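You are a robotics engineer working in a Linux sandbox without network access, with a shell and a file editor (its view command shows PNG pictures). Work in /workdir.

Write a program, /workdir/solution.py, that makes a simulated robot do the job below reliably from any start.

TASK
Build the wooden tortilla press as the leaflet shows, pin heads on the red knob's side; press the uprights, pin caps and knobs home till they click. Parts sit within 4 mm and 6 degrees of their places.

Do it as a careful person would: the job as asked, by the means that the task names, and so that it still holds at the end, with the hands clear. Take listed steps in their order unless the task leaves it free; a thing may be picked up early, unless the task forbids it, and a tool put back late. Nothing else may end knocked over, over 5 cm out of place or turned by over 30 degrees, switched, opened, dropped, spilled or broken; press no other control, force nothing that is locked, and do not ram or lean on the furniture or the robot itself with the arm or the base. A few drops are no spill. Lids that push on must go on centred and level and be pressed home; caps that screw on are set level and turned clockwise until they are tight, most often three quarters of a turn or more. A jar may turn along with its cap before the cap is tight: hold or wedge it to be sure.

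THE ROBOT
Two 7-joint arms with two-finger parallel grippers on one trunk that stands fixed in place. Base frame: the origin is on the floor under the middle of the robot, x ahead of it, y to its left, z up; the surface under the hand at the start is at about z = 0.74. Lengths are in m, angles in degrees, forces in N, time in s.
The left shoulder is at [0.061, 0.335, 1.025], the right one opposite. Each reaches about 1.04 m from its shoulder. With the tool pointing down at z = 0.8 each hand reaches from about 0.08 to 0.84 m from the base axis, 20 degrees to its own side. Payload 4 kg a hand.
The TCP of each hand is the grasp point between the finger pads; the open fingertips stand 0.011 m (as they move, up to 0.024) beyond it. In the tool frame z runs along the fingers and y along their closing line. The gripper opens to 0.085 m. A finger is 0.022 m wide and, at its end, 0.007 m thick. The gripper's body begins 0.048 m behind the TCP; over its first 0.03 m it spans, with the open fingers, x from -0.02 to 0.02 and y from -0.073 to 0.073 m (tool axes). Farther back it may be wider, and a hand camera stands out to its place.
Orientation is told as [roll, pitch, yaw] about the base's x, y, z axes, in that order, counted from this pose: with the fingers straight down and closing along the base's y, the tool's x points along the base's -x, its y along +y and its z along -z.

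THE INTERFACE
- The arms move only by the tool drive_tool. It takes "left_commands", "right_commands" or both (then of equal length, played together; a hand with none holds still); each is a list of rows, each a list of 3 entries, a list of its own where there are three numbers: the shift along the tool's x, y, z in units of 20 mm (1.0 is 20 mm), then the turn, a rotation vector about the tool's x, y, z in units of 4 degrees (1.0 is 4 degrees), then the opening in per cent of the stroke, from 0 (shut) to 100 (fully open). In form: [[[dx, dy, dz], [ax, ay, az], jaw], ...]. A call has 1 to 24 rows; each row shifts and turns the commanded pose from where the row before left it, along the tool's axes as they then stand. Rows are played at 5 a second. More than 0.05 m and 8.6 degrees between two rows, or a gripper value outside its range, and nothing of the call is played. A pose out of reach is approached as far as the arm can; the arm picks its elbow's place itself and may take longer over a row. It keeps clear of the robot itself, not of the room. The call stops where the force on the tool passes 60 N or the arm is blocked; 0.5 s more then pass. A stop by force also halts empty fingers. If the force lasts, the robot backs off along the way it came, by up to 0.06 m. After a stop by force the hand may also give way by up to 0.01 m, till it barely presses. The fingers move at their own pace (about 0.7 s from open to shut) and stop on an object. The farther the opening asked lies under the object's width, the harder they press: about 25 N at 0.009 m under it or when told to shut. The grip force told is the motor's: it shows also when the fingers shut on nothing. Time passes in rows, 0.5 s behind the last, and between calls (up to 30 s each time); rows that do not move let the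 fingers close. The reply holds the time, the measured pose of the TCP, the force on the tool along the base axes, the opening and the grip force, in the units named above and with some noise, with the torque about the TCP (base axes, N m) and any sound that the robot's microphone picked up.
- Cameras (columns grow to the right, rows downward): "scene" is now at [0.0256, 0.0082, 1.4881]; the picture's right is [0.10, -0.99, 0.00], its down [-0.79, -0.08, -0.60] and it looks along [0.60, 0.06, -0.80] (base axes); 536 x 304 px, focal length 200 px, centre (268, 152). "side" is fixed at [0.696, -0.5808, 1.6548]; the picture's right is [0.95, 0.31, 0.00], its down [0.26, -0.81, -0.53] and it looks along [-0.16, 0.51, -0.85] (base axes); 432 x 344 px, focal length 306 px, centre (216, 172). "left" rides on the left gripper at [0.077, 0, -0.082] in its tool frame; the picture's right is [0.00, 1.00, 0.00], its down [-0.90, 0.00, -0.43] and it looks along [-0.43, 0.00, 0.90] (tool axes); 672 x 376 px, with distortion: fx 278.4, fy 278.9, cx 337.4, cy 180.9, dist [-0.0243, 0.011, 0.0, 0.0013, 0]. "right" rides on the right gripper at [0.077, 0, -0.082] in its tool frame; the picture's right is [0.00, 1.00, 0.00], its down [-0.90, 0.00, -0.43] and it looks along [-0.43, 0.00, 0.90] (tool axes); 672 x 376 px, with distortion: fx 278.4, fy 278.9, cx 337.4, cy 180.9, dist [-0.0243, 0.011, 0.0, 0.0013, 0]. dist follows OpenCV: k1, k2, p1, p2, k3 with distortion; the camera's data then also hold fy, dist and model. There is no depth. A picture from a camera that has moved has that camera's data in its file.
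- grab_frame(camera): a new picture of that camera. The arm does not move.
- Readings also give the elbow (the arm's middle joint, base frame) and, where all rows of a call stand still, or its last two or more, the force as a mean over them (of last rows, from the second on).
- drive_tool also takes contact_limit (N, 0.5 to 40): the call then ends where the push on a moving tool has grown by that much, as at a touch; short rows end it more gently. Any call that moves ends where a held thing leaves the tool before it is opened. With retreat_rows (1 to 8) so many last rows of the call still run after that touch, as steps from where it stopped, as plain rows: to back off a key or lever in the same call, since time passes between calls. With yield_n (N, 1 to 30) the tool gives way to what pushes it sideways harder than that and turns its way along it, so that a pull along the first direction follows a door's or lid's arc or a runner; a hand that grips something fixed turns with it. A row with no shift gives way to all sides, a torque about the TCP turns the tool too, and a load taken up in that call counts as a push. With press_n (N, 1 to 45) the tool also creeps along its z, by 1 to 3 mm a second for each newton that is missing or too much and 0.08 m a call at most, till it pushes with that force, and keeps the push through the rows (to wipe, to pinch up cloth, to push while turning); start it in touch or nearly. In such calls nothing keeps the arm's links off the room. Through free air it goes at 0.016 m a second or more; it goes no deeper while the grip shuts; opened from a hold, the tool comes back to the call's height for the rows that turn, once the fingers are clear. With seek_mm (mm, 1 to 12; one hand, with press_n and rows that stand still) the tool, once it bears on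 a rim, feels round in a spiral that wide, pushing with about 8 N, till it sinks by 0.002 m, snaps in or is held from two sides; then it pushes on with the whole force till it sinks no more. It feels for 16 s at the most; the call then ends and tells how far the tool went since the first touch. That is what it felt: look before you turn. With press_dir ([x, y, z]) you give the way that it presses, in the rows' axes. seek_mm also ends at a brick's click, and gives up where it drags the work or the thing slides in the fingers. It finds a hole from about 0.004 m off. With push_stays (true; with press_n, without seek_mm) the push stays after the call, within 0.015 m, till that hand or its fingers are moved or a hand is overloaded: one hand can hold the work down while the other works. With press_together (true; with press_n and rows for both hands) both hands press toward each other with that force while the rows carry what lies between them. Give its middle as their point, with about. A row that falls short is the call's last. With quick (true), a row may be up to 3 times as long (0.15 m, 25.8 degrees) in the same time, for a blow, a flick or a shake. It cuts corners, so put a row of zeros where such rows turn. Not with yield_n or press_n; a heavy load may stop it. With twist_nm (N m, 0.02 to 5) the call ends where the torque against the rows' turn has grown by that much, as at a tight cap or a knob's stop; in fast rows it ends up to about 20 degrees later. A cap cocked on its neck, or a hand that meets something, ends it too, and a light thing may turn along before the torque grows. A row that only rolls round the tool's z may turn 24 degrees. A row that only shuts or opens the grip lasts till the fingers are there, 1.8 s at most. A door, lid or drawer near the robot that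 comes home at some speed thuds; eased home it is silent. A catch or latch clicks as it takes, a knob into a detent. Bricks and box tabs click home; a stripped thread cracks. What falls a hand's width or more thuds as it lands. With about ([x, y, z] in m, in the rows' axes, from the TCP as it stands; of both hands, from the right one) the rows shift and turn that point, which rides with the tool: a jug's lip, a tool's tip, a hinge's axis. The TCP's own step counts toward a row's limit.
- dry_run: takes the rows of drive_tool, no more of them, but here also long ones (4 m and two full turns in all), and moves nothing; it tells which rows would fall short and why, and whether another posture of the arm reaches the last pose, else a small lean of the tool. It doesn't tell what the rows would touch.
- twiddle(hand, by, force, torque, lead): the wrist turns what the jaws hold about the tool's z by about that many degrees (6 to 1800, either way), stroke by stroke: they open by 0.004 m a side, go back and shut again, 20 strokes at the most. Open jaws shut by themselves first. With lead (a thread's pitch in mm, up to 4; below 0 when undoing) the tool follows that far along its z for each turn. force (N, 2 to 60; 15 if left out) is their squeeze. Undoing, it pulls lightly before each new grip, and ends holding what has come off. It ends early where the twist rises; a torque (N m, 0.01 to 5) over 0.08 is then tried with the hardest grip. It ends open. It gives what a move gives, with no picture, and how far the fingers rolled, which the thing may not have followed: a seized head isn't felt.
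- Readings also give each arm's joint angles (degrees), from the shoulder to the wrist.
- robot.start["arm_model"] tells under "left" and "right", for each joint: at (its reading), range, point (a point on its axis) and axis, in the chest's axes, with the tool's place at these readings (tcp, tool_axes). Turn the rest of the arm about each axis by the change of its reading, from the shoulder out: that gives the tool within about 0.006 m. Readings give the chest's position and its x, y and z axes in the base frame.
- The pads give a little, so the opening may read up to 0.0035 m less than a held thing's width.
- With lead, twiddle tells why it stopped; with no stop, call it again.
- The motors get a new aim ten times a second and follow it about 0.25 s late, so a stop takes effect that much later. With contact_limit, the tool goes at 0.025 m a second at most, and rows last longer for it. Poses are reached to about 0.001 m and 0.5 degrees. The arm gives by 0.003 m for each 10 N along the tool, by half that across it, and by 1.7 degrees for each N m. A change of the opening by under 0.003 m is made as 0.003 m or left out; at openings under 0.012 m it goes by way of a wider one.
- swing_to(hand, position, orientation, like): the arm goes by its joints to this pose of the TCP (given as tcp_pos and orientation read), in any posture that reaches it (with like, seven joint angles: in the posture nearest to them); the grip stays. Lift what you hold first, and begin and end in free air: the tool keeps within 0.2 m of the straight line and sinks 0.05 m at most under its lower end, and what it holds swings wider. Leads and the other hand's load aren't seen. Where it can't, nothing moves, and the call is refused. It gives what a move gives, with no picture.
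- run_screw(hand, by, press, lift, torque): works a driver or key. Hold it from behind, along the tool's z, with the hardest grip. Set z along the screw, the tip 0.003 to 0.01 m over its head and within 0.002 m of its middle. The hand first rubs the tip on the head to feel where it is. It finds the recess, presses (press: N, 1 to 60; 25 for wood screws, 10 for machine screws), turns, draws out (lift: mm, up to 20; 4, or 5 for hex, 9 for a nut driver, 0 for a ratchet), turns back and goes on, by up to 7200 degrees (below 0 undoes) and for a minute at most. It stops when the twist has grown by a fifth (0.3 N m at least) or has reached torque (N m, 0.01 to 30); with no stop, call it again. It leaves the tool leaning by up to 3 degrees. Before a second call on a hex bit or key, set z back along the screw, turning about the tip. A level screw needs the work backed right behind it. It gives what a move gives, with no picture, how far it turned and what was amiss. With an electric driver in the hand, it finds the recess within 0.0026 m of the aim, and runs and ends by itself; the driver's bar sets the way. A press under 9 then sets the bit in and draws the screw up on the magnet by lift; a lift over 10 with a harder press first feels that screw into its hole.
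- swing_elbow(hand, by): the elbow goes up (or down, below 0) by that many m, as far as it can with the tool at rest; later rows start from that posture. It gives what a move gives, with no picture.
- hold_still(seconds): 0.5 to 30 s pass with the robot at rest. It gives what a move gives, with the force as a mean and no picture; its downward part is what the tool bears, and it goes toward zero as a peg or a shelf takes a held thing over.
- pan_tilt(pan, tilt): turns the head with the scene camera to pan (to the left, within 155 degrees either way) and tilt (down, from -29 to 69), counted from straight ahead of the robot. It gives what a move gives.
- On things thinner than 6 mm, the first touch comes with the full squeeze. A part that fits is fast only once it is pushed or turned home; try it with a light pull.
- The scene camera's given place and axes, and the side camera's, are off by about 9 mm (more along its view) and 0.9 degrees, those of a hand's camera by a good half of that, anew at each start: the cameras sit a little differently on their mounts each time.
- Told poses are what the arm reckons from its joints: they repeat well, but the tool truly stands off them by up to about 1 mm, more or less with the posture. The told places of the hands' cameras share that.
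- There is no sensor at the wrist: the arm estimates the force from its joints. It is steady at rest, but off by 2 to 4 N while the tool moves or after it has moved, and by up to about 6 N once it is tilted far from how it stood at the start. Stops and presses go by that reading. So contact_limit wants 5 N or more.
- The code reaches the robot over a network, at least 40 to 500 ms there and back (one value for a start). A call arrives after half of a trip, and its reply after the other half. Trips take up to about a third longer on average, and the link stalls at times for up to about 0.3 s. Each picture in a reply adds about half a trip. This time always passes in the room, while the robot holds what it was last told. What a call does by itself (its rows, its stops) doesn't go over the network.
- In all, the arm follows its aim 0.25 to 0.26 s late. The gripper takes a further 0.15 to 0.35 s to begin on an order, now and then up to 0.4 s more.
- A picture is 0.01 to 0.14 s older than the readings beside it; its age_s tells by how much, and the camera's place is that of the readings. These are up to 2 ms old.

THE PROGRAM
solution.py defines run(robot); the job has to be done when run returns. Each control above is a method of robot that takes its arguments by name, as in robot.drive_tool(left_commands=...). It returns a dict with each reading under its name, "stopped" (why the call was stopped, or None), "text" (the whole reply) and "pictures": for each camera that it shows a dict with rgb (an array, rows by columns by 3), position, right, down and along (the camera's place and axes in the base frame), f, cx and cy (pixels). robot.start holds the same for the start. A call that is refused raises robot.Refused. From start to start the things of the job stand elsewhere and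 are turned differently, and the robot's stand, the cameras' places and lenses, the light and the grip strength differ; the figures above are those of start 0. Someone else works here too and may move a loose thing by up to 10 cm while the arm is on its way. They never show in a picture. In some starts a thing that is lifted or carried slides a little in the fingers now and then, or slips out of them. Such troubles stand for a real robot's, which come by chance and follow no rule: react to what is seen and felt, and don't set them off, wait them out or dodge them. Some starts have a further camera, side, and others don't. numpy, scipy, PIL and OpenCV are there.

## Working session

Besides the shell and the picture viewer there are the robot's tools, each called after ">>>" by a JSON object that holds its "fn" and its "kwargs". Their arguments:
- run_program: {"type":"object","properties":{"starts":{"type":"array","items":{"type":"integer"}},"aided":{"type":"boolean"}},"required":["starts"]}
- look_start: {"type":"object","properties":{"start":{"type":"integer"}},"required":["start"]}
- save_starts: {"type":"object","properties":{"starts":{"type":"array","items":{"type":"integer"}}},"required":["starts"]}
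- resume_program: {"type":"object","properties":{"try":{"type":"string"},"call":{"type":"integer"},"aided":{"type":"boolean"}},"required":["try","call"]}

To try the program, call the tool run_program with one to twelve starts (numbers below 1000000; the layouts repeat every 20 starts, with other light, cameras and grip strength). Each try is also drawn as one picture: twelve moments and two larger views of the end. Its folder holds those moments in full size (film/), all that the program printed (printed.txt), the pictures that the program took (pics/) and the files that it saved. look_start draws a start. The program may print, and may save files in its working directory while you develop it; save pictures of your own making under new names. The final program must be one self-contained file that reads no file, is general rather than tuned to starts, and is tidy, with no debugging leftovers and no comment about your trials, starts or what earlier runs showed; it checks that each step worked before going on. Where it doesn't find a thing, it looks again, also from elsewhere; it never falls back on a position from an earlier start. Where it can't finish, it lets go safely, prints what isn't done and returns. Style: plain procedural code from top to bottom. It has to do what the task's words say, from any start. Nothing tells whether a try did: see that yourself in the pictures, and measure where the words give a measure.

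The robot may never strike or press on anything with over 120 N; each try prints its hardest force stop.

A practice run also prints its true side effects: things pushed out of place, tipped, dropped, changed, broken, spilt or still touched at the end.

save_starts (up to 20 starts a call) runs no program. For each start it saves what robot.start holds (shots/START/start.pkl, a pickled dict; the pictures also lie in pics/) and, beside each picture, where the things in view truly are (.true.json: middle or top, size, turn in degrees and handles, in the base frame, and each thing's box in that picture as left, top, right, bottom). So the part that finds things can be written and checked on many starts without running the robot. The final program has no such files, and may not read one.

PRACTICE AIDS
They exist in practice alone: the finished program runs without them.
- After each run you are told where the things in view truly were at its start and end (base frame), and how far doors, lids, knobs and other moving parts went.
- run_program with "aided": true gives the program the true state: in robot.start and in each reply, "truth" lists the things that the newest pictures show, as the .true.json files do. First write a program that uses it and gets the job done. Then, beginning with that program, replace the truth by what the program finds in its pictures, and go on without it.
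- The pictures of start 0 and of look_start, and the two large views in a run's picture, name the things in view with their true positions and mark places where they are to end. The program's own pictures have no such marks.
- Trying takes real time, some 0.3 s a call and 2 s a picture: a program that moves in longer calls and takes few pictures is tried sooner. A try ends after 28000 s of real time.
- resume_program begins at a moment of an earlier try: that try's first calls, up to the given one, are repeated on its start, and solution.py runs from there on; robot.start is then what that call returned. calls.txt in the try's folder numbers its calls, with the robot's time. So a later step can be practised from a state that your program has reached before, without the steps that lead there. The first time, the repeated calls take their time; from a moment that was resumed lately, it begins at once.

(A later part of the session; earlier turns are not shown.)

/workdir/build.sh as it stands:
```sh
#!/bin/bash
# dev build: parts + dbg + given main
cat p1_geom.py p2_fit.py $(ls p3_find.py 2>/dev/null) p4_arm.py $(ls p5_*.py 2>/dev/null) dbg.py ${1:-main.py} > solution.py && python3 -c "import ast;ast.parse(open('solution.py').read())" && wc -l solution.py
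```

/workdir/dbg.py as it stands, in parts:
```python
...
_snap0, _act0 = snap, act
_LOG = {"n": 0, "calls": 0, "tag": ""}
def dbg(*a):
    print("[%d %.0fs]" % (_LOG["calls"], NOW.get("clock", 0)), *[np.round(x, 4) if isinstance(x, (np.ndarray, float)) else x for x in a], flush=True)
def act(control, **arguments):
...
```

>>> {"fn": "run_program", "kwargs": {"starts": [0,1,2,3,4,5,6,7,8,9], "aided": true}}

```text
start 0: the program ran to its end; ended at 43 s after 28 calls; force stops 0; side effects: none; picture: runs/007_start0/film.png
truly, at the start (base frame, m): tortilla press base middle [0.629, -0.008, 0.756], turned -83.0 degrees; long pin middle [0.556, -0.373, 0.802], turned -78.0 degrees; short pin middle [0.568, -0.429, 0.79], turned -78.0 degrees; press plate middle [0.537, 0.31, 0.769], turned -119.0 degrees; press lever middle [0.529, 0.141, 0.765], turned -92.0 degrees; hinge cheek middle [0.722, -0.244, 0.749], turned -75.0 degrees; hinge cheek middle [0.674, -0.152, 0.749], turned 28.0 degrees; lever post middle [0.701, -0.397, 0.749], turned 95.0 degrees; lever post middle [0.641, -0.413, 0.798], turned -78.0 degrees; pin cap middle [0.544, -0.318, 0.776], turned -78.0 degrees; pin cap middle [0.532, -0.263, 0.776], turned -78.0 degrees; small red knob middle [0.475, -0.306, 0.782], turned -78.0 degrees; large green knob middle [0.497, -0.408, 0.786], turned -78.0 degrees; socket block middle [0.555, -0.345, 0.754], turned -78.0 degrees; parts board middle [0.582, 0.278, 0.743], turned -87.0 degrees
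truly, at the end (base frame, m): tortilla press base middle [0.629, -0.008, 0.756], turned -83.0 degrees; long pin middle [0.556, -0.373, 0.802], turned -78.0 degrees; short pin middle [0.568, -0.429, 0.79], turned -78.0 degrees; press plate middle [0.537, 0.31, 0.769], turned -119.0 degrees; press lever middle [0.529, 0.141, 0.765], turned -92.0 degrees; hinge cheek middle [0.722, -0.244, 0.749], turned -75.0 degrees; hinge cheek middle [0.674, -0.152, 0.749], turned 28.0 degrees; lever post middle [0.701, -0.397, 0.749], turned 95.0 degrees; lever post middle [0.641, -0.413, 0.798], turned -78.0 degrees; pin cap middle [0.544, -0.318, 0.776], turned -78.0 degrees; pin cap middle [0.532, -0.263, 0.776], turned -78.0 degrees; small red knob middle [0.475, -0.306, 0.782], turned -78.0 degrees; large green knob middle [0.497, -0.408, 0.786], turned -78.0 degrees; socket block middle [0.555, -0.345, 0.754], turned -78.0 degrees
[5 9s] right True [-39.7, 5.2, -36.3, 108.5, 1.6, 41.9, 3.4]
[10 18s] left True [-7.1, 5.2, 5.8, 107.4, -8.8, 42.8, 18.1]
[14 24s] left True [24.6, 21.4, 0.2, 85.5, 13.0, 50.3, -30.8]
[18 28s] left True [25.0, -5.7, -1.1, 118.5, 15.6, 45.0, -34.9]
[24 37s] right True [3.1, 27.7, -32.8, 81.0, 33.3, 56.4, -44.4]
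[28 42s] right True [14.7, 9.7, -37.4, 104.5, 31.7, 55.1, -66.6]

start 1: the program ran to its end; ended at 33 s after 28 calls; force stops 0; side effects: none; picture: runs/007_start1/film.png
truly, at the start (base frame, m): tortilla press base middle [0.675, 0.103, 0.756], turned 97.0 degrees; long pin middle [0.62, -0.238, 0.802], turned -90.0 degrees; short pin middle [0.62, -0.295, 0.79], turned -90.0 degrees; press plate middle [0.651, 0.424, 0.769], turned 7.0 degrees; press lever middle [0.606, 0.282, 0.765], turned -88.0 degrees; hinge cheek middle [0.718, -0.056, 0.749], turned -165.0 degrees; hinge cheek middle [0.791, -0.179, 0.749], turned 109.0 degrees; lever post middle [0.794, -0.087, 0.749], turned -90.0 degrees; lever post middle [0.753, -0.3, 0.749], turned 94.0 degrees; pin cap middle [0.62, -0.182, 0.776], turned -90.0 degrees; pin cap middle [0.62, -0.125, 0.776], turned -90.0 degrees; small red knob middle [0.555, -0.155, 0.782], turned -90.0 degrees; large green knob middle [0.555, -0.26, 0.786], turned -90.0 degrees; socket block middle [0.625, -0.21, 0.754], turned -90.0 degrees; parts board middle [0.603, 0.387, 0.743], turned -88.0 degrees
truly, at the end (base frame, m): tortilla press base middle [0.675, 0.103, 0.756], turned 97.0 degrees; long pin middle [0.62, -0.238, 0.802], turned -90.0 degrees; short pin middle [0.62, -0.295, 0.79], turned -90.0 degrees; press plate middle [0.651, 0.424, 0.769], turned 7.0 degrees; press lever middle [0.606, 0.282, 0.765], turned -88.0 degrees; hinge cheek middle [0.718, -0.056, 0.749], turned -165.0 degrees; hinge cheek middle [0.791, -0.179, 0.749], turned 109.0 degrees; lever post middle [0.794, -0.087, 0.749], turned -90.0 degrees; lever post middle [0.753, -0.3, 0.749], turned 94.0 degrees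; pin cap middle [0.62, -0.182, 0.776], turned -90.0 degrees; pin cap middle [0.62, -0.125, 0.776], turned -90.0 degrees; small red knob middle [0.555, -0.155, 0.782], turned -90.0 degrees; large green knob middle [0.555, -0.26, 0.786], turned -90.0 degrees; socket block middle [0.625, -0.21, 0.754], turned -90.0 degrees; parts board middle [0.603, 0.387, 0.743], turned -88.0 degrees
[5 8s] right True [-24.6, 4.0, -19.9, 109.2, -1.3, 41.6, 5.9]
[10 15s] left True [-8.6, 5.3, 4.2, 107.4, -8.8, 42.6, 18.2]
[14 19s] left True [23.9, 21.5, -0.9, 85.6, 13.9, 50.3, -31.3]
[18 23s] left True [23.8, -5.8, -2.0, 118.3, 15.0, 45.3, -34.2]
[24 29s] right True [9.4, 25.6, -21.7, 81.5, 25.7, 53.6, -38.8]
[28 33s] right True [25.6, 8.6, -24.7, 104.3, 28.6, 54.5, -64.0]

start 2: the program ran to its end; ended at 42 s after 28 calls; force stops 0; side effects: none; picture: runs/007_start2/film.png
truly, at the start (base frame, m): tortilla press base middle [0.661, -0.069, 0.756], turned -94.0 degrees; long pin middle [0.62, -0.388, 0.802], turned -90.0 degrees; short pin middle [0.62, -0.445, 0.79], turned -90.0 degrees; press plate middle [0.601, 0.267, 0.769], turned -85.0 degrees; press lever middle [0.636, 0.094, 0.764], turned -90.0 degrees; hinge cheek middle [0.773, -0.288, 0.749], turned 143.0 degrees; hinge cheek middle [0.708, -0.219, 0.749], turned 130.0 degrees; lever post middle [0.752, -0.349, 0.749], turned -89.0 degrees; lever post middle [0.778, -0.46, 0.749], turned 40.0 degrees; pin cap middle [0.62, -0.332, 0.776], turned -90.0 degrees; pin cap middle [0.62, -0.275, 0.776], turned -90.0 degrees; small red knob middle [0.555, -0.305, 0.782], turned -90.0 degrees; large green knob middle [0.555, -0.41, 0.786], turned -90.0 degrees; socket block middle [0.625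, -0.36, 0.754], turned -90.0 degrees; parts board middle [0.604, 0.232, 0.743], turned -85.0 degrees
truly, at the end (base frame, m): tortilla press base middle [0.661, -0.069, 0.756], turned -94.0 degrees; long pin middle [0.62, -0.388, 0.802], turned -90.0 degrees; short pin middle [0.62, -0.445, 0.79], turned -90.0 degrees; press plate middle [0.601, 0.267, 0.769], turned -85.0 degrees; press lever middle [0.636, 0.094, 0.764], turned -90.0 degrees; hinge cheek middle [0.773, -0.288, 0.749], turned 143.0 degrees; hinge cheek middle [0.708, -0.219, 0.749], turned 130.0 degrees; lever post middle [0.752, -0.349, 0.749], turned -89.0 degrees; lever post middle [0.778, -0.46, 0.749], turned 40.0 degrees; pin cap middle [0.62, -0.332, 0.776], turned -90.0 degrees; pin cap middle [0.62, -0.275, 0.776], turned -90.0 degrees; small red knob middle [0.555, -0.305, 0.782], turned -90.0 degrees; large green knob middle [0.555, -0.41, 0.786], turned -90.0 degrees; socket block middle [0.625, -0.36, 0.754], turned -90.0 degrees
[5 9s] right True [24.4, 2.6, 31.8, 110.8, -6.6, 41.6, 11.1]
[10 18s] left True [0.4, 5.1, 14.2, 107.6, -10.6, 42.9, 19.9]
[14 23s] left True [31.9, 21.5, 10.6, 86.1, 7.7, 49.3, -27.0]
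[18 27s] left True [35.5, -5.9, 8.8, 118.2, 16.8, 46.1, -35.9]
[24 37s] right True [41.6, 25.0, 27.9, 82.6, -4.7, 50.8, -16.1]
[28 41s] right True [73.9, 7.0, 30.7, 106.0, 17.9, 50.7, -53.3]

start 3: the program ran to its end; ended at 44 s after 28 calls; force stops 0; side effects: none; picture: runs/007_start3/film.png
truly, at the start (base frame, m): tortilla press base middle [0.5, -0.058, 0.756], turned 81.0 degrees; long pin middle [0.461, -0.332, 0.802], turned -91.0 degrees; short pin middle [0.46, -0.389, 0.79], turned -91.0 degrees; press plate middle [0.459, 0.315, 0.769], turned -84.0 degrees; press lever middle [0.473, 0.176, 0.765], turned -84.0 degrees; hinge cheek middle [0.602, -0.279, 0.768], turned 60.0 degrees; hinge cheek middle [0.6, -0.235, 0.749], turned 103.0 degrees; lever post middle [0.601, -0.334, 0.749], turned -72.0 degrees; lever post middle [0.535, -0.39, 0.798], turned -91.0 degrees; pin cap middle [0.461, -0.276, 0.776], turned -91.0 degrees; pin cap middle [0.462, -0.219, 0.776], turned -91.0 degrees; small red knob middle [0.397, -0.249, 0.782], turned -91.0 degrees; large green knob middle [0.396, -0.354, 0.786], turned -91.0 degrees; socket block middle [0.466, -0.304, 0.754], turned -91.0 degrees; parts board middle [0.462, 0.28, 0.743], turned -84.0 degrees; leaflet middle [0.822, -0.054, 0.873], turned -89.0 degrees
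truly, at the end (base frame, m): tortilla press base middle [0.5, -0.058, 0.756], turned 81.0 degrees; long pin middle [0.461, -0.332, 0.802], turned -91.0 degrees; short pin middle [0.46, -0.389, 0.79], turned -91.0 degrees; press plate middle [0.459, 0.315, 0.769], turned -84.0 degrees; press lever middle [0.473, 0.176, 0.765], turned -84.0 degrees; hinge cheek middle [0.602, -0.279, 0.768], turned 60.0 degrees; hinge cheek middle [0.6, -0.235, 0.749], turned 103.0 degrees; lever post middle [0.601, -0.334, 0.749], turned -72.0 degrees; lever post middle [0.535, -0.39, 0.798], turned -91.0 degrees; pin cap middle [0.461, -0.276, 0.776], turned -91.0 degrees; pin cap middle [0.462, -0.219, 0.776], turned -91.0 degrees; small red knob middle [0.397, -0.249, 0.782], turned -91.0 degrees; large green knob middle [0.396, -0.354, 0.786], turned -91.0 degrees; socket block middle [0.466, -0.304, 0.754], turned -91.0 degrees; mill spindle middle [0.595, 0.548, 0.838], turned -90.0 degrees; parts board middle [0.462, 0.28, 0.743], turned -84.0 degrees
[5 9s] right True [-27.5, 4.1, -23.4, 109.1, -0.2, 41.6, 4.6]
[10 18s] left True [1.5, 5.1, 15.4, 107.6, -10.6, 43.1, 19.6]
[14 24s] left True [32.7, 21.4, 11.9, 86.2, 6.7, 49.3, -26.0]
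[18 28s] left True [37.2, -6.0, 10.0, 118.5, 17.7, 45.8, -37.1]
[24 38s] right True [7.9, 25.8, -24.4, 81.6, 27.7, 54.2, -40.4]
[28 43s] right True [22.6, 8.4, -27.6, 104.6, 28.6, 54.1, -63.6]

start 4: the program ran to its end; ended at 36 s after 28 calls; force stops 0; side effects: none; picture: runs/007_start4/film.png
truly, at the start (base frame, m): tortilla press base middle [0.603, 0.024, 0.756], turned -113.0 degrees; long pin middle [0.57, -0.288, 0.802], turned -90.0 degrees; short pin middle [0.57, -0.345, 0.79], turned -90.0 degrees; press plate middle [0.589, 0.361, 0.769], turned -82.0 degrees; press lever middle [0.575, 0.221, 0.765], turned -89.0 degrees; hinge cheek middle [0.73, -0.145, 0.749], turned 113.0 degrees; hinge cheek middle [0.645, -0.232, 0.778], turned -90.0 degrees; lever post middle [0.706, -0.289, 0.788], turned -36.0 degrees; lever post middle [0.723, -0.361, 0.749], turned -74.0 degrees; pin cap middle [0.57, -0.232, 0.776], turned -90.0 degrees; pin cap middle [0.57, -0.175, 0.776], turned -90.0 degrees; small red knob middle [0.505, -0.205, 0.782], turned -90.0 degrees; large green knob middle [0.505, -0.31, 0.786], turned -90.0 degrees; socket block middle [0.575, -0.26, 0.754], turned -90.0 degrees; parts board middle [0.574, 0.326, 0.743], turned -89.0 degrees; leaflet middle [0.916, 0.031, 0.873], turned -87.0 degrees
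truly, at the end (base frame, m): tortilla press base middle [0.603, 0.024, 0.756], turned -113.0 degrees; long pin middle [0.57, -0.288, 0.802], turned -90.0 degrees; short pin middle [0.57, -0.345, 0.79], turned -90.0 degrees; press plate middle [0.589, 0.361, 0.769], turned -82.0 degrees; press lever middle [0.575, 0.221, 0.765], turned -89.0 degrees; hinge cheek middle [0.73, -0.145, 0.749], turned 113.0 degrees; hinge cheek middle [0.645, -0.232, 0.778], turned -90.0 degrees; lever post middle [0.706, -0.289, 0.788], turned -36.0 degrees; lever post middle [0.723, -0.361, 0.749], turned -74.0 degrees; pin cap middle [0.57, -0.232, 0.776], turned -90.0 degrees; pin cap middle [0.57, -0.175, 0.776], turned -90.0 degrees; small red knob middle [0.505, -0.205, 0.782], turned -90.0 degrees; large green knob middle [0.505, -0.31, 0.786], turned -90.0 degrees; socket block middle [0.575, -0.26, 0.754], turned -90.0 degrees; parts board middle [0.574, 0.326, 0.743], turned -89.0 degrees
[5 8s] right True [-39.7, 5.3, -36.9, 108.4, 2.8, 42.1, 2.0]
[10 16s] left True [-10.6, 5.3, 2.1, 107.1, -8.1, 43.0, 17.4]
[14 20s] left True [22.3, 21.4, -3.0, 85.9, 14.9, 49.9, -32.2]
[18 24s] left True [21.7, -5.7, -4.0, 118.2, 14.8, 45.3, -33.9]
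[24 32s] right True [2.6, 27.4, -33.2, 81.1, 32.7, 56.0, -44.1]
[28 36s] right True [14.4, 9.6, -37.6, 104.8, 31.9, 54.8, -66.7]

start 5: the program ran to its end; ended at 35 s after 28 calls; force stops 0; side effects: none; picture: runs/007_start5/film.png
truly, at the start (base frame, m): tortilla press base middle [0.521, -0.005, 0.756], turned -96.0 degrees; long pin middle [0.475, -0.293, 0.802], turned -92.0 degrees; short pin middle [0.473, -0.35, 0.79], turned -92.0 degrees; press plate middle [0.465, 0.342, 0.769], turned -83.0 degrees; press lever middle [0.518, 0.161, 0.763], turned -95.0 degrees; hinge cheek middle [0.62, -0.163, 0.749], turned 22.0 degrees; hinge cheek middle [0.643, -0.219, 0.758], turned -91.0 degrees; lever post middle [0.615, -0.341, 0.749], turned -117.0 degrees; lever post middle [0.548, -0.352, 0.798], turned -92.0 degrees; pin cap middle [0.476, -0.237, 0.776], turned -92.0 degrees; pin cap middle [0.478, -0.18, 0.776], turned -92.0 degrees; small red knob middle [0.412, -0.208, 0.782], turned -92.0 degrees; large green knob middle [0.409, -0.313, 0.786], turned -92.0 degrees; socket block middle [0.481, -0.265, 0.754], turned -92.0 degrees; parts board middle [0.469, 0.307, 0.743], turned -83.0 degrees; leaflet middle [0.829, 0.061, 0.873], turned -98.0 degrees
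truly, at the end (base frame, m): tortilla press base middle [0.521, -0.005, 0.756], turned -96.0 degrees; long pin middle [0.475, -0.293, 0.802], turned -92.0 degrees; short pin middle [0.473, -0.35, 0.79], turned -92.0 degrees; press plate middle [0.465, 0.342, 0.769], turned -83.0 degrees; press lever middle [0.518, 0.161, 0.763], turned -95.0 degrees; hinge cheek middle [0.62, -0.163, 0.749], turned 22.0 degrees; hinge cheek middle [0.643, -0.219, 0.758], turned -91.0 degrees; lever post middle [0.615, -0.341, 0.749], turned -117.0 degrees; lever post middle [0.548, -0.352, 0.798], turned -92.0 degrees; pin cap middle [0.476, -0.237, 0.776], turned -92.0 degrees; pin cap middle [0.478, -0.18, 0.776], turned -92.0 degrees; small red knob middle [0.412, -0.208, 0.782], turned -92.0 degrees; large green knob middle [0.409, -0.313, 0.786], turned -92.0 degrees; socket block middle [0.481, -0.265, 0.754], turned -92.0 degrees; parts board middle [0.469, 0.307, 0.743], turned -83.0 degrees; mill spindle middle [0.595, 0.598, 0.838], turned -90.0 degrees
[5 8s] right True [-34.3, 4.6, -30.4, 109.0, 0.5, 41.6, 4.0]
[10 16s] left True [-10.6, 5.3, 2.5, 107.4, -8.9, 42.6, 18.4]
[14 20s] left True [23.0, 21.8, -2.4, 85.6, 15.1, 50.3, -32.7]
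[18 24s] left True [22.4, -5.7, -3.4, 118.1, 15.1, 45.4, -34.6]
[24 31s] right True [5.2, 26.7, -29.1, 81.5, 30.6, 55.0, -42.7]
[28 34s] right True [16.6, 9.0, -34.4, 104.7, 30.2, 54.4, -64.6]

start 6: the program ran to its end; ended at 36 s after 28 calls; force stops 0; side effects: none; picture: runs/007_start6/film.png
truly, at the start (base frame, m): tortilla press base middle [0.661, 0.07, 0.756], turned 5.0 degrees; long pin middle [0.62, -0.238, 0.802], turned -90.0 degrees; short pin middle [0.62, -0.295, 0.79], turned -90.0 degrees; press plate middle [0.543, 0.41, 0.769], turned -83.0 degrees; press lever middle [0.624, 0.265, 0.765], turned -90.0 degrees; hinge cheek middle [0.779, -0.113, 0.749], turned 32.0 degrees; hinge cheek middle [0.781, -0.177, 0.749], turned -156.0 degrees; lever post middle [0.763, -0.273, 0.749], turned 107.0 degrees; lever post middle [0.695, -0.295, 0.798], turned -90.0 degrees; pin cap middle [0.62, -0.182, 0.776], turned -90.0 degrees; pin cap middle [0.62, -0.125, 0.776], turned -90.0 degrees; small red knob middle [0.555, -0.155, 0.782], turned -90.0 degrees; large green knob middle [0.555, -0.26, 0.786], turned -90.0 degrees; parts board middle [0.625, 0.37, 0.743], turned -90.0 degrees
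truly, at the end (base frame, m): tortilla press base middle [0.661, 0.07, 0.756], turned 5.0 degrees; long pin middle [0.62, -0.238, 0.802], turned -90.0 degrees; short pin middle [0.62, -0.295, 0.79], turned -90.0 degrees; press plate middle [0.543, 0.41, 0.769], turned -83.0 degrees; press lever middle [0.624, 0.265, 0.765], turned -90.0 degrees; hinge cheek middle [0.779, -0.113, 0.749], turned 32.0 degrees; hinge cheek middle [0.781, -0.177, 0.749], turned -156.0 degrees; lever post middle [0.763, -0.273, 0.749], turned 107.0 degrees; lever post middle [0.695, -0.295, 0.798], turned -90.0 degrees; pin cap middle [0.62, -0.182, 0.776], turned -90.0 degrees; pin cap middle [0.62, -0.125, 0.776], turned -90.0 degrees; small red knob middle [0.555, -0.155, 0.782], turned -90.0 degrees; large green knob middle [0.555, -0.26, 0.786], turned -90.0 degrees; socket block middle [0.625, -0.21, 0.754], turned -90.0 degrees
[5 8s] right True [-26.2, 4.0, -21.7, 109.1, -1.1, 41.6, 5.3]
[10 16s] left True [-37.3, 6.8, -27.4, 106.7, -2.6, 42.0, 12.6]
[14 20s] left True [6.1, 24.1, -27.5, 85.0, 29.0, 53.7, -42.9]
[18 24s] left True [-4.6, -5.7, -27.2, 117.3, 10.0, 44.7, -28.8]
[24 31s] right True [8.5, 25.8, -23.7, 81.9, 27.3, 53.8, -40.2]
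[28 35s] right True [23.2, 8.5, -26.8, 104.3, 28.3, 54.4, -63.0]

start 7: the program ran to its end; ended at 41 s after 28 calls; force stops 0; side effects: none; picture: runs/007_start7/film.png
truly, at the start (base frame, m): tortilla press base middle [0.482, 0.013, 0.756], turned -94.0 degrees; long pin middle [0.47, -0.288, 0.802], turned -90.0 degrees; short pin middle [0.47, -0.345, 0.79], turned -90.0 degrees; press plate middle [0.45, 0.342, 0.769], turned -90.0 degrees; press lever middle [0.449, 0.202, 0.765], turned -90.0 degrees; hinge cheek middle [0.613, -0.133, 0.749], turned -172.0 degrees; hinge cheek middle [0.629, -0.207, 0.749], turned -154.0 degrees; lever post middle [0.545, -0.288, 0.798], turned -90.0 degrees; lever post middle [0.6, -0.347, 0.749], turned -83.0 degrees; pin cap middle [0.47, -0.232, 0.776], turned -90.0 degrees; pin cap middle [0.47, -0.175, 0.776], turned -90.0 degrees; small red knob middle [0.405, -0.205, 0.782], turned -90.0 degrees; large green knob middle [0.405, -0.31, 0.786], turned -90.0 degrees; socket block middle [0.475, -0.26, 0.754], turned -90.0 degrees; parts board middle [0.45, 0.307, 0.743], turned -90.0 degrees; leaflet middle [0.823, 0.014, 0.873], turned -89.0 degrees
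truly, at the end (base frame, m): tortilla press base middle [0.482, 0.013, 0.756], turned -94.0 degrees; long pin middle [0.47, -0.288, 0.802], turned -90.0 degrees; short pin middle [0.47, -0.345, 0.79], turned -90.0 degrees; press plate middle [0.45, 0.342, 0.769], turned -90.0 degrees; press lever middle [0.449, 0.202, 0.765], turned -90.0 degrees; hinge cheek middle [0.613, -0.133, 0.749], turned -172.0 degrees; hinge cheek middle [0.629, -0.207, 0.749], turned -154.0 degrees; lever post middle [0.545, -0.288, 0.798], turned -90.0 degrees; lever post middle [0.6, -0.347, 0.749], turned -83.0 degrees; pin cap middle [0.47, -0.232, 0.776], turned -90.0 degrees; pin cap middle [0.47, -0.175, 0.776], turned -90.0 degrees; small red knob middle [0.405, -0.205, 0.782], turned -90.0 degrees; large green knob middle [0.405, -0.31, 0.786], turned -90.0 degrees; socket block middle [0.475, -0.26, 0.754], turned -90.0 degrees; parts board middle [0.45, 0.307, 0.743], turned -90.0 degrees; mill spindle middle [0.595, 0.598, 0.838], turned -90.0 degrees
[5 9s] right True [14.0, 2.8, 20.7, 110.4, -5.3, 41.6, 9.5]
[10 18s] left True [-14.8, 5.5, -2.3, 107.0, -7.7, 43.0, 17.3]
[14 23s] left True [20.2, 21.7, -6.4, 85.6, 17.2, 50.5, -34.3]
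[18 27s] left True [18.3, -5.5, -7.1, 118.0, 14.4, 45.2, -33.3]
[24 36s] right True [34.7, 23.8, 16.8, 82.8, 2.3, 50.3, -21.6]
[28 40s] right True [59.6, 6.5, 14.6, 106.0, 20.8, 51.0, -56.0]

start 8: the program ran to its end; ended at 33 s after 28 calls; force stops 0; side effects: none; picture: runs/007_start8/film.png
truly, at the start (base frame, m): tortilla press base middle [0.504, 0.044, 0.756], turned 98.0 degrees; long pin middle [0.516, -0.245, 0.802], turned -94.0 degrees; short pin middle [0.512, -0.302, 0.79], turned -94.0 degrees; press plate middle [0.54, 0.414, 0.769], turned -99.0 degrees; press lever middle [0.491, 0.272, 0.765], turned -88.0 degrees; hinge cheek middle [0.649, -0.208, 0.749], turned -94.0 degrees; hinge cheek middle [0.691, -0.161, 0.749], turned 161.0 degrees; lever post middle [0.69, -0.266, 0.749], turned -171.0 degrees; lever post middle [0.587, -0.307, 0.798], turned -94.0 degrees; pin cap middle [0.52, -0.189, 0.776], turned -94.0 degrees; pin cap middle [0.524, -0.133, 0.776], turned -94.0 degrees; small red knob middle [0.457, -0.158, 0.782], turned -94.0 degrees; large green knob middle [0.45, -0.263, 0.786], turned -94.0 degrees; socket block middle [0.523, -0.218, 0.754], turned -94.0 degrees; parts board middle [0.535, 0.379, 0.743], turned -99.0 degrees
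truly, at the end (base frame, m): tortilla press base middle [0.504, 0.044, 0.756], turned 98.0 degrees; long pin middle [0.516, -0.245, 0.802], turned -94.0 degrees; short pin middle [0.512, -0.302, 0.79], turned -94.0 degrees; press plate middle [0.54, 0.414, 0.769], turned -99.0 degrees; press lever middle [0.491, 0.272, 0.765], turned -88.0 degrees; hinge cheek middle [0.649, -0.208, 0.749], turned -94.0 degrees; hinge cheek middle [0.691, -0.161, 0.749], turned 161.0 degrees; lever post middle [0.69, -0.266, 0.749], turned -171.0 degrees; lever post middle [0.587, -0.307, 0.798], turned -94.0 degrees; pin cap middle [0.52, -0.189, 0.776], turned -94.0 degrees; pin cap middle [0.524, -0.133, 0.776], turned -94.0 degrees; small red knob middle [0.457, -0.158, 0.782], turned -94.0 degrees; large green knob middle [0.45, -0.263, 0.786], turned -94.0 degrees; socket block middle [0.523, -0.218, 0.754], turned -94.0 degrees; parts board middle [0.535, 0.379, 0.743], turned -99.0 degrees; mill spindle middle [0.645, 0.648, 0.838], turned -90.0 degrees
[5 8s] right True [-23.0, 4.1, -18.2, 108.8, -1.5, 42.2, 6.1]
[10 15s] left True [-6.1, 5.2, 6.9, 107.4, -8.8, 42.8, 18.0]
[14 19s] left True [25.1, 21.5, 1.1, 85.6, 12.4, 50.2, -30.2]
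[18 22s] left True [25.9, -5.7, -0.6, 118.4, 15.9, 45.2, -35.4]
[24 30s] right True [10.3, 25.4, -20.4, 81.8, 25.0, 53.2, -38.6]
[28 33s] right True [27.1, 8.5, -23.2, 104.6, 28.7, 53.9, -64.2]

start 9: the program ran to its end; ended at 37 s after 28 calls; force stops 0; side effects: none; picture: runs/007_start9/film.png
truly, at the start (base frame, m): tortilla press base middle [0.441, 0.138, 0.756], turned -78.0 degrees; long pin middle [0.422, -0.202, 0.802], turned -93.0 degrees; short pin middle [0.419, -0.259, 0.79], turned -93.0 degrees; press plate middle [0.385, 0.443, 0.769], turned -89.0 degrees; press lever middle [0.419, 0.334, 0.765], turned -89.0 degrees; hinge cheek middle [0.561, -0.152, 0.749], turned -97.0 degrees; hinge cheek middle [0.554, -0.214, 0.749], turned 71.0 degrees; lever post middle [0.509, -0.021, 0.749], turned -4.0 degrees; lever post middle [0.494, -0.263, 0.798], turned -93.0 degrees; pin cap middle [0.425, -0.146, 0.776], turned -93.0 degrees; pin cap middle [0.428, -0.089, 0.776], turned -93.0 degrees; small red knob middle [0.362, -0.116, 0.782], turned -93.0 degrees; large green knob middle [0.356, -0.221, 0.786], turned -93.0 degrees; socket block middle [0.429, -0.175, 0.754], turned -93.0 degrees; leaflet middle [0.741, 0.211, 0.873], turned -88.0 degrees; parts board middle [0.418, 0.439, 0.743], turned -89.0 degrees
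truly, at the end (base frame, m): tortilla press base middle [0.441, 0.138, 0.756], turned -78.0 degrees; long pin middle [0.422, -0.202, 0.802], turned -93.0 degrees; short pin middle [0.419, -0.259, 0.79], turned -93.0 degrees; press plate middle [0.385, 0.443, 0.769], turned -89.0 degrees; press lever middle [0.419, 0.334, 0.765], turned -89.0 degrees; hinge cheek middle [0.561, -0.152, 0.749], turned -97.0 degrees; hinge cheek middle [0.554, -0.214, 0.749], turned 71.0 degrees; lever post middle [0.509, -0.021, 0.749], turned -4.0 degrees; lever post middle [0.494, -0.263, 0.798], turned -93.0 degrees; pin cap middle [0.425, -0.146, 0.776], turned -93.0 degrees; pin cap middle [0.428, -0.089, 0.776], turned -93.0 degrees; small red knob middle [0.362, -0.116, 0.782], turned -93.0 degrees; large green knob middle [0.356, -0.221, 0.786], turned -93.0 degrees; socket block middle [0.429, -0.175, 0.754], turned -93.0 degrees; parts board middle [0.418, 0.439, 0.743], turned -89.0 degrees; mill spindle middle [0.545, 0.698, 0.838], turned -90.0 degrees
[5 8s] right True [-12.6, 3.4, -7.1, 109.5, -3.1, 41.7, 7.6]
[10 17s] left True [-37.8, 7.0, -28.4, 106.4, -1.5, 42.4, 11.2]
[14 21s] left True [6.0, 24.0, -27.9, 84.9, 29.2, 53.9, -43.0]
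[18 25s] left True [-4.8, -5.9, -27.3, 118.0, 10.0, 43.7, -28.6]
[24 33s] right True [17.2, 24.4, -9.7, 81.7, 18.5, 52.2, -33.7]
[28 37s] right True [35.6, 7.6, -13.0, 104.9, 26.2, 53.1, -62.0]
```

```bash
cd /workdir && python3 - <<'EOF'
s=open('dbg.py').read()
s=s.replace('''for x in a], flush=True)''','''for x in a], file=_LOGF, flush=True)''').replace('_LOG = {','_LOGF = open("log.txt", "a")\nnp.set_printoptions(precision=4, suppress=True, linewidth=200)\n_LOG = {')
open('dbg.py','w').write(s)
EOF
./build.sh
```

```text
843 solution.py
```

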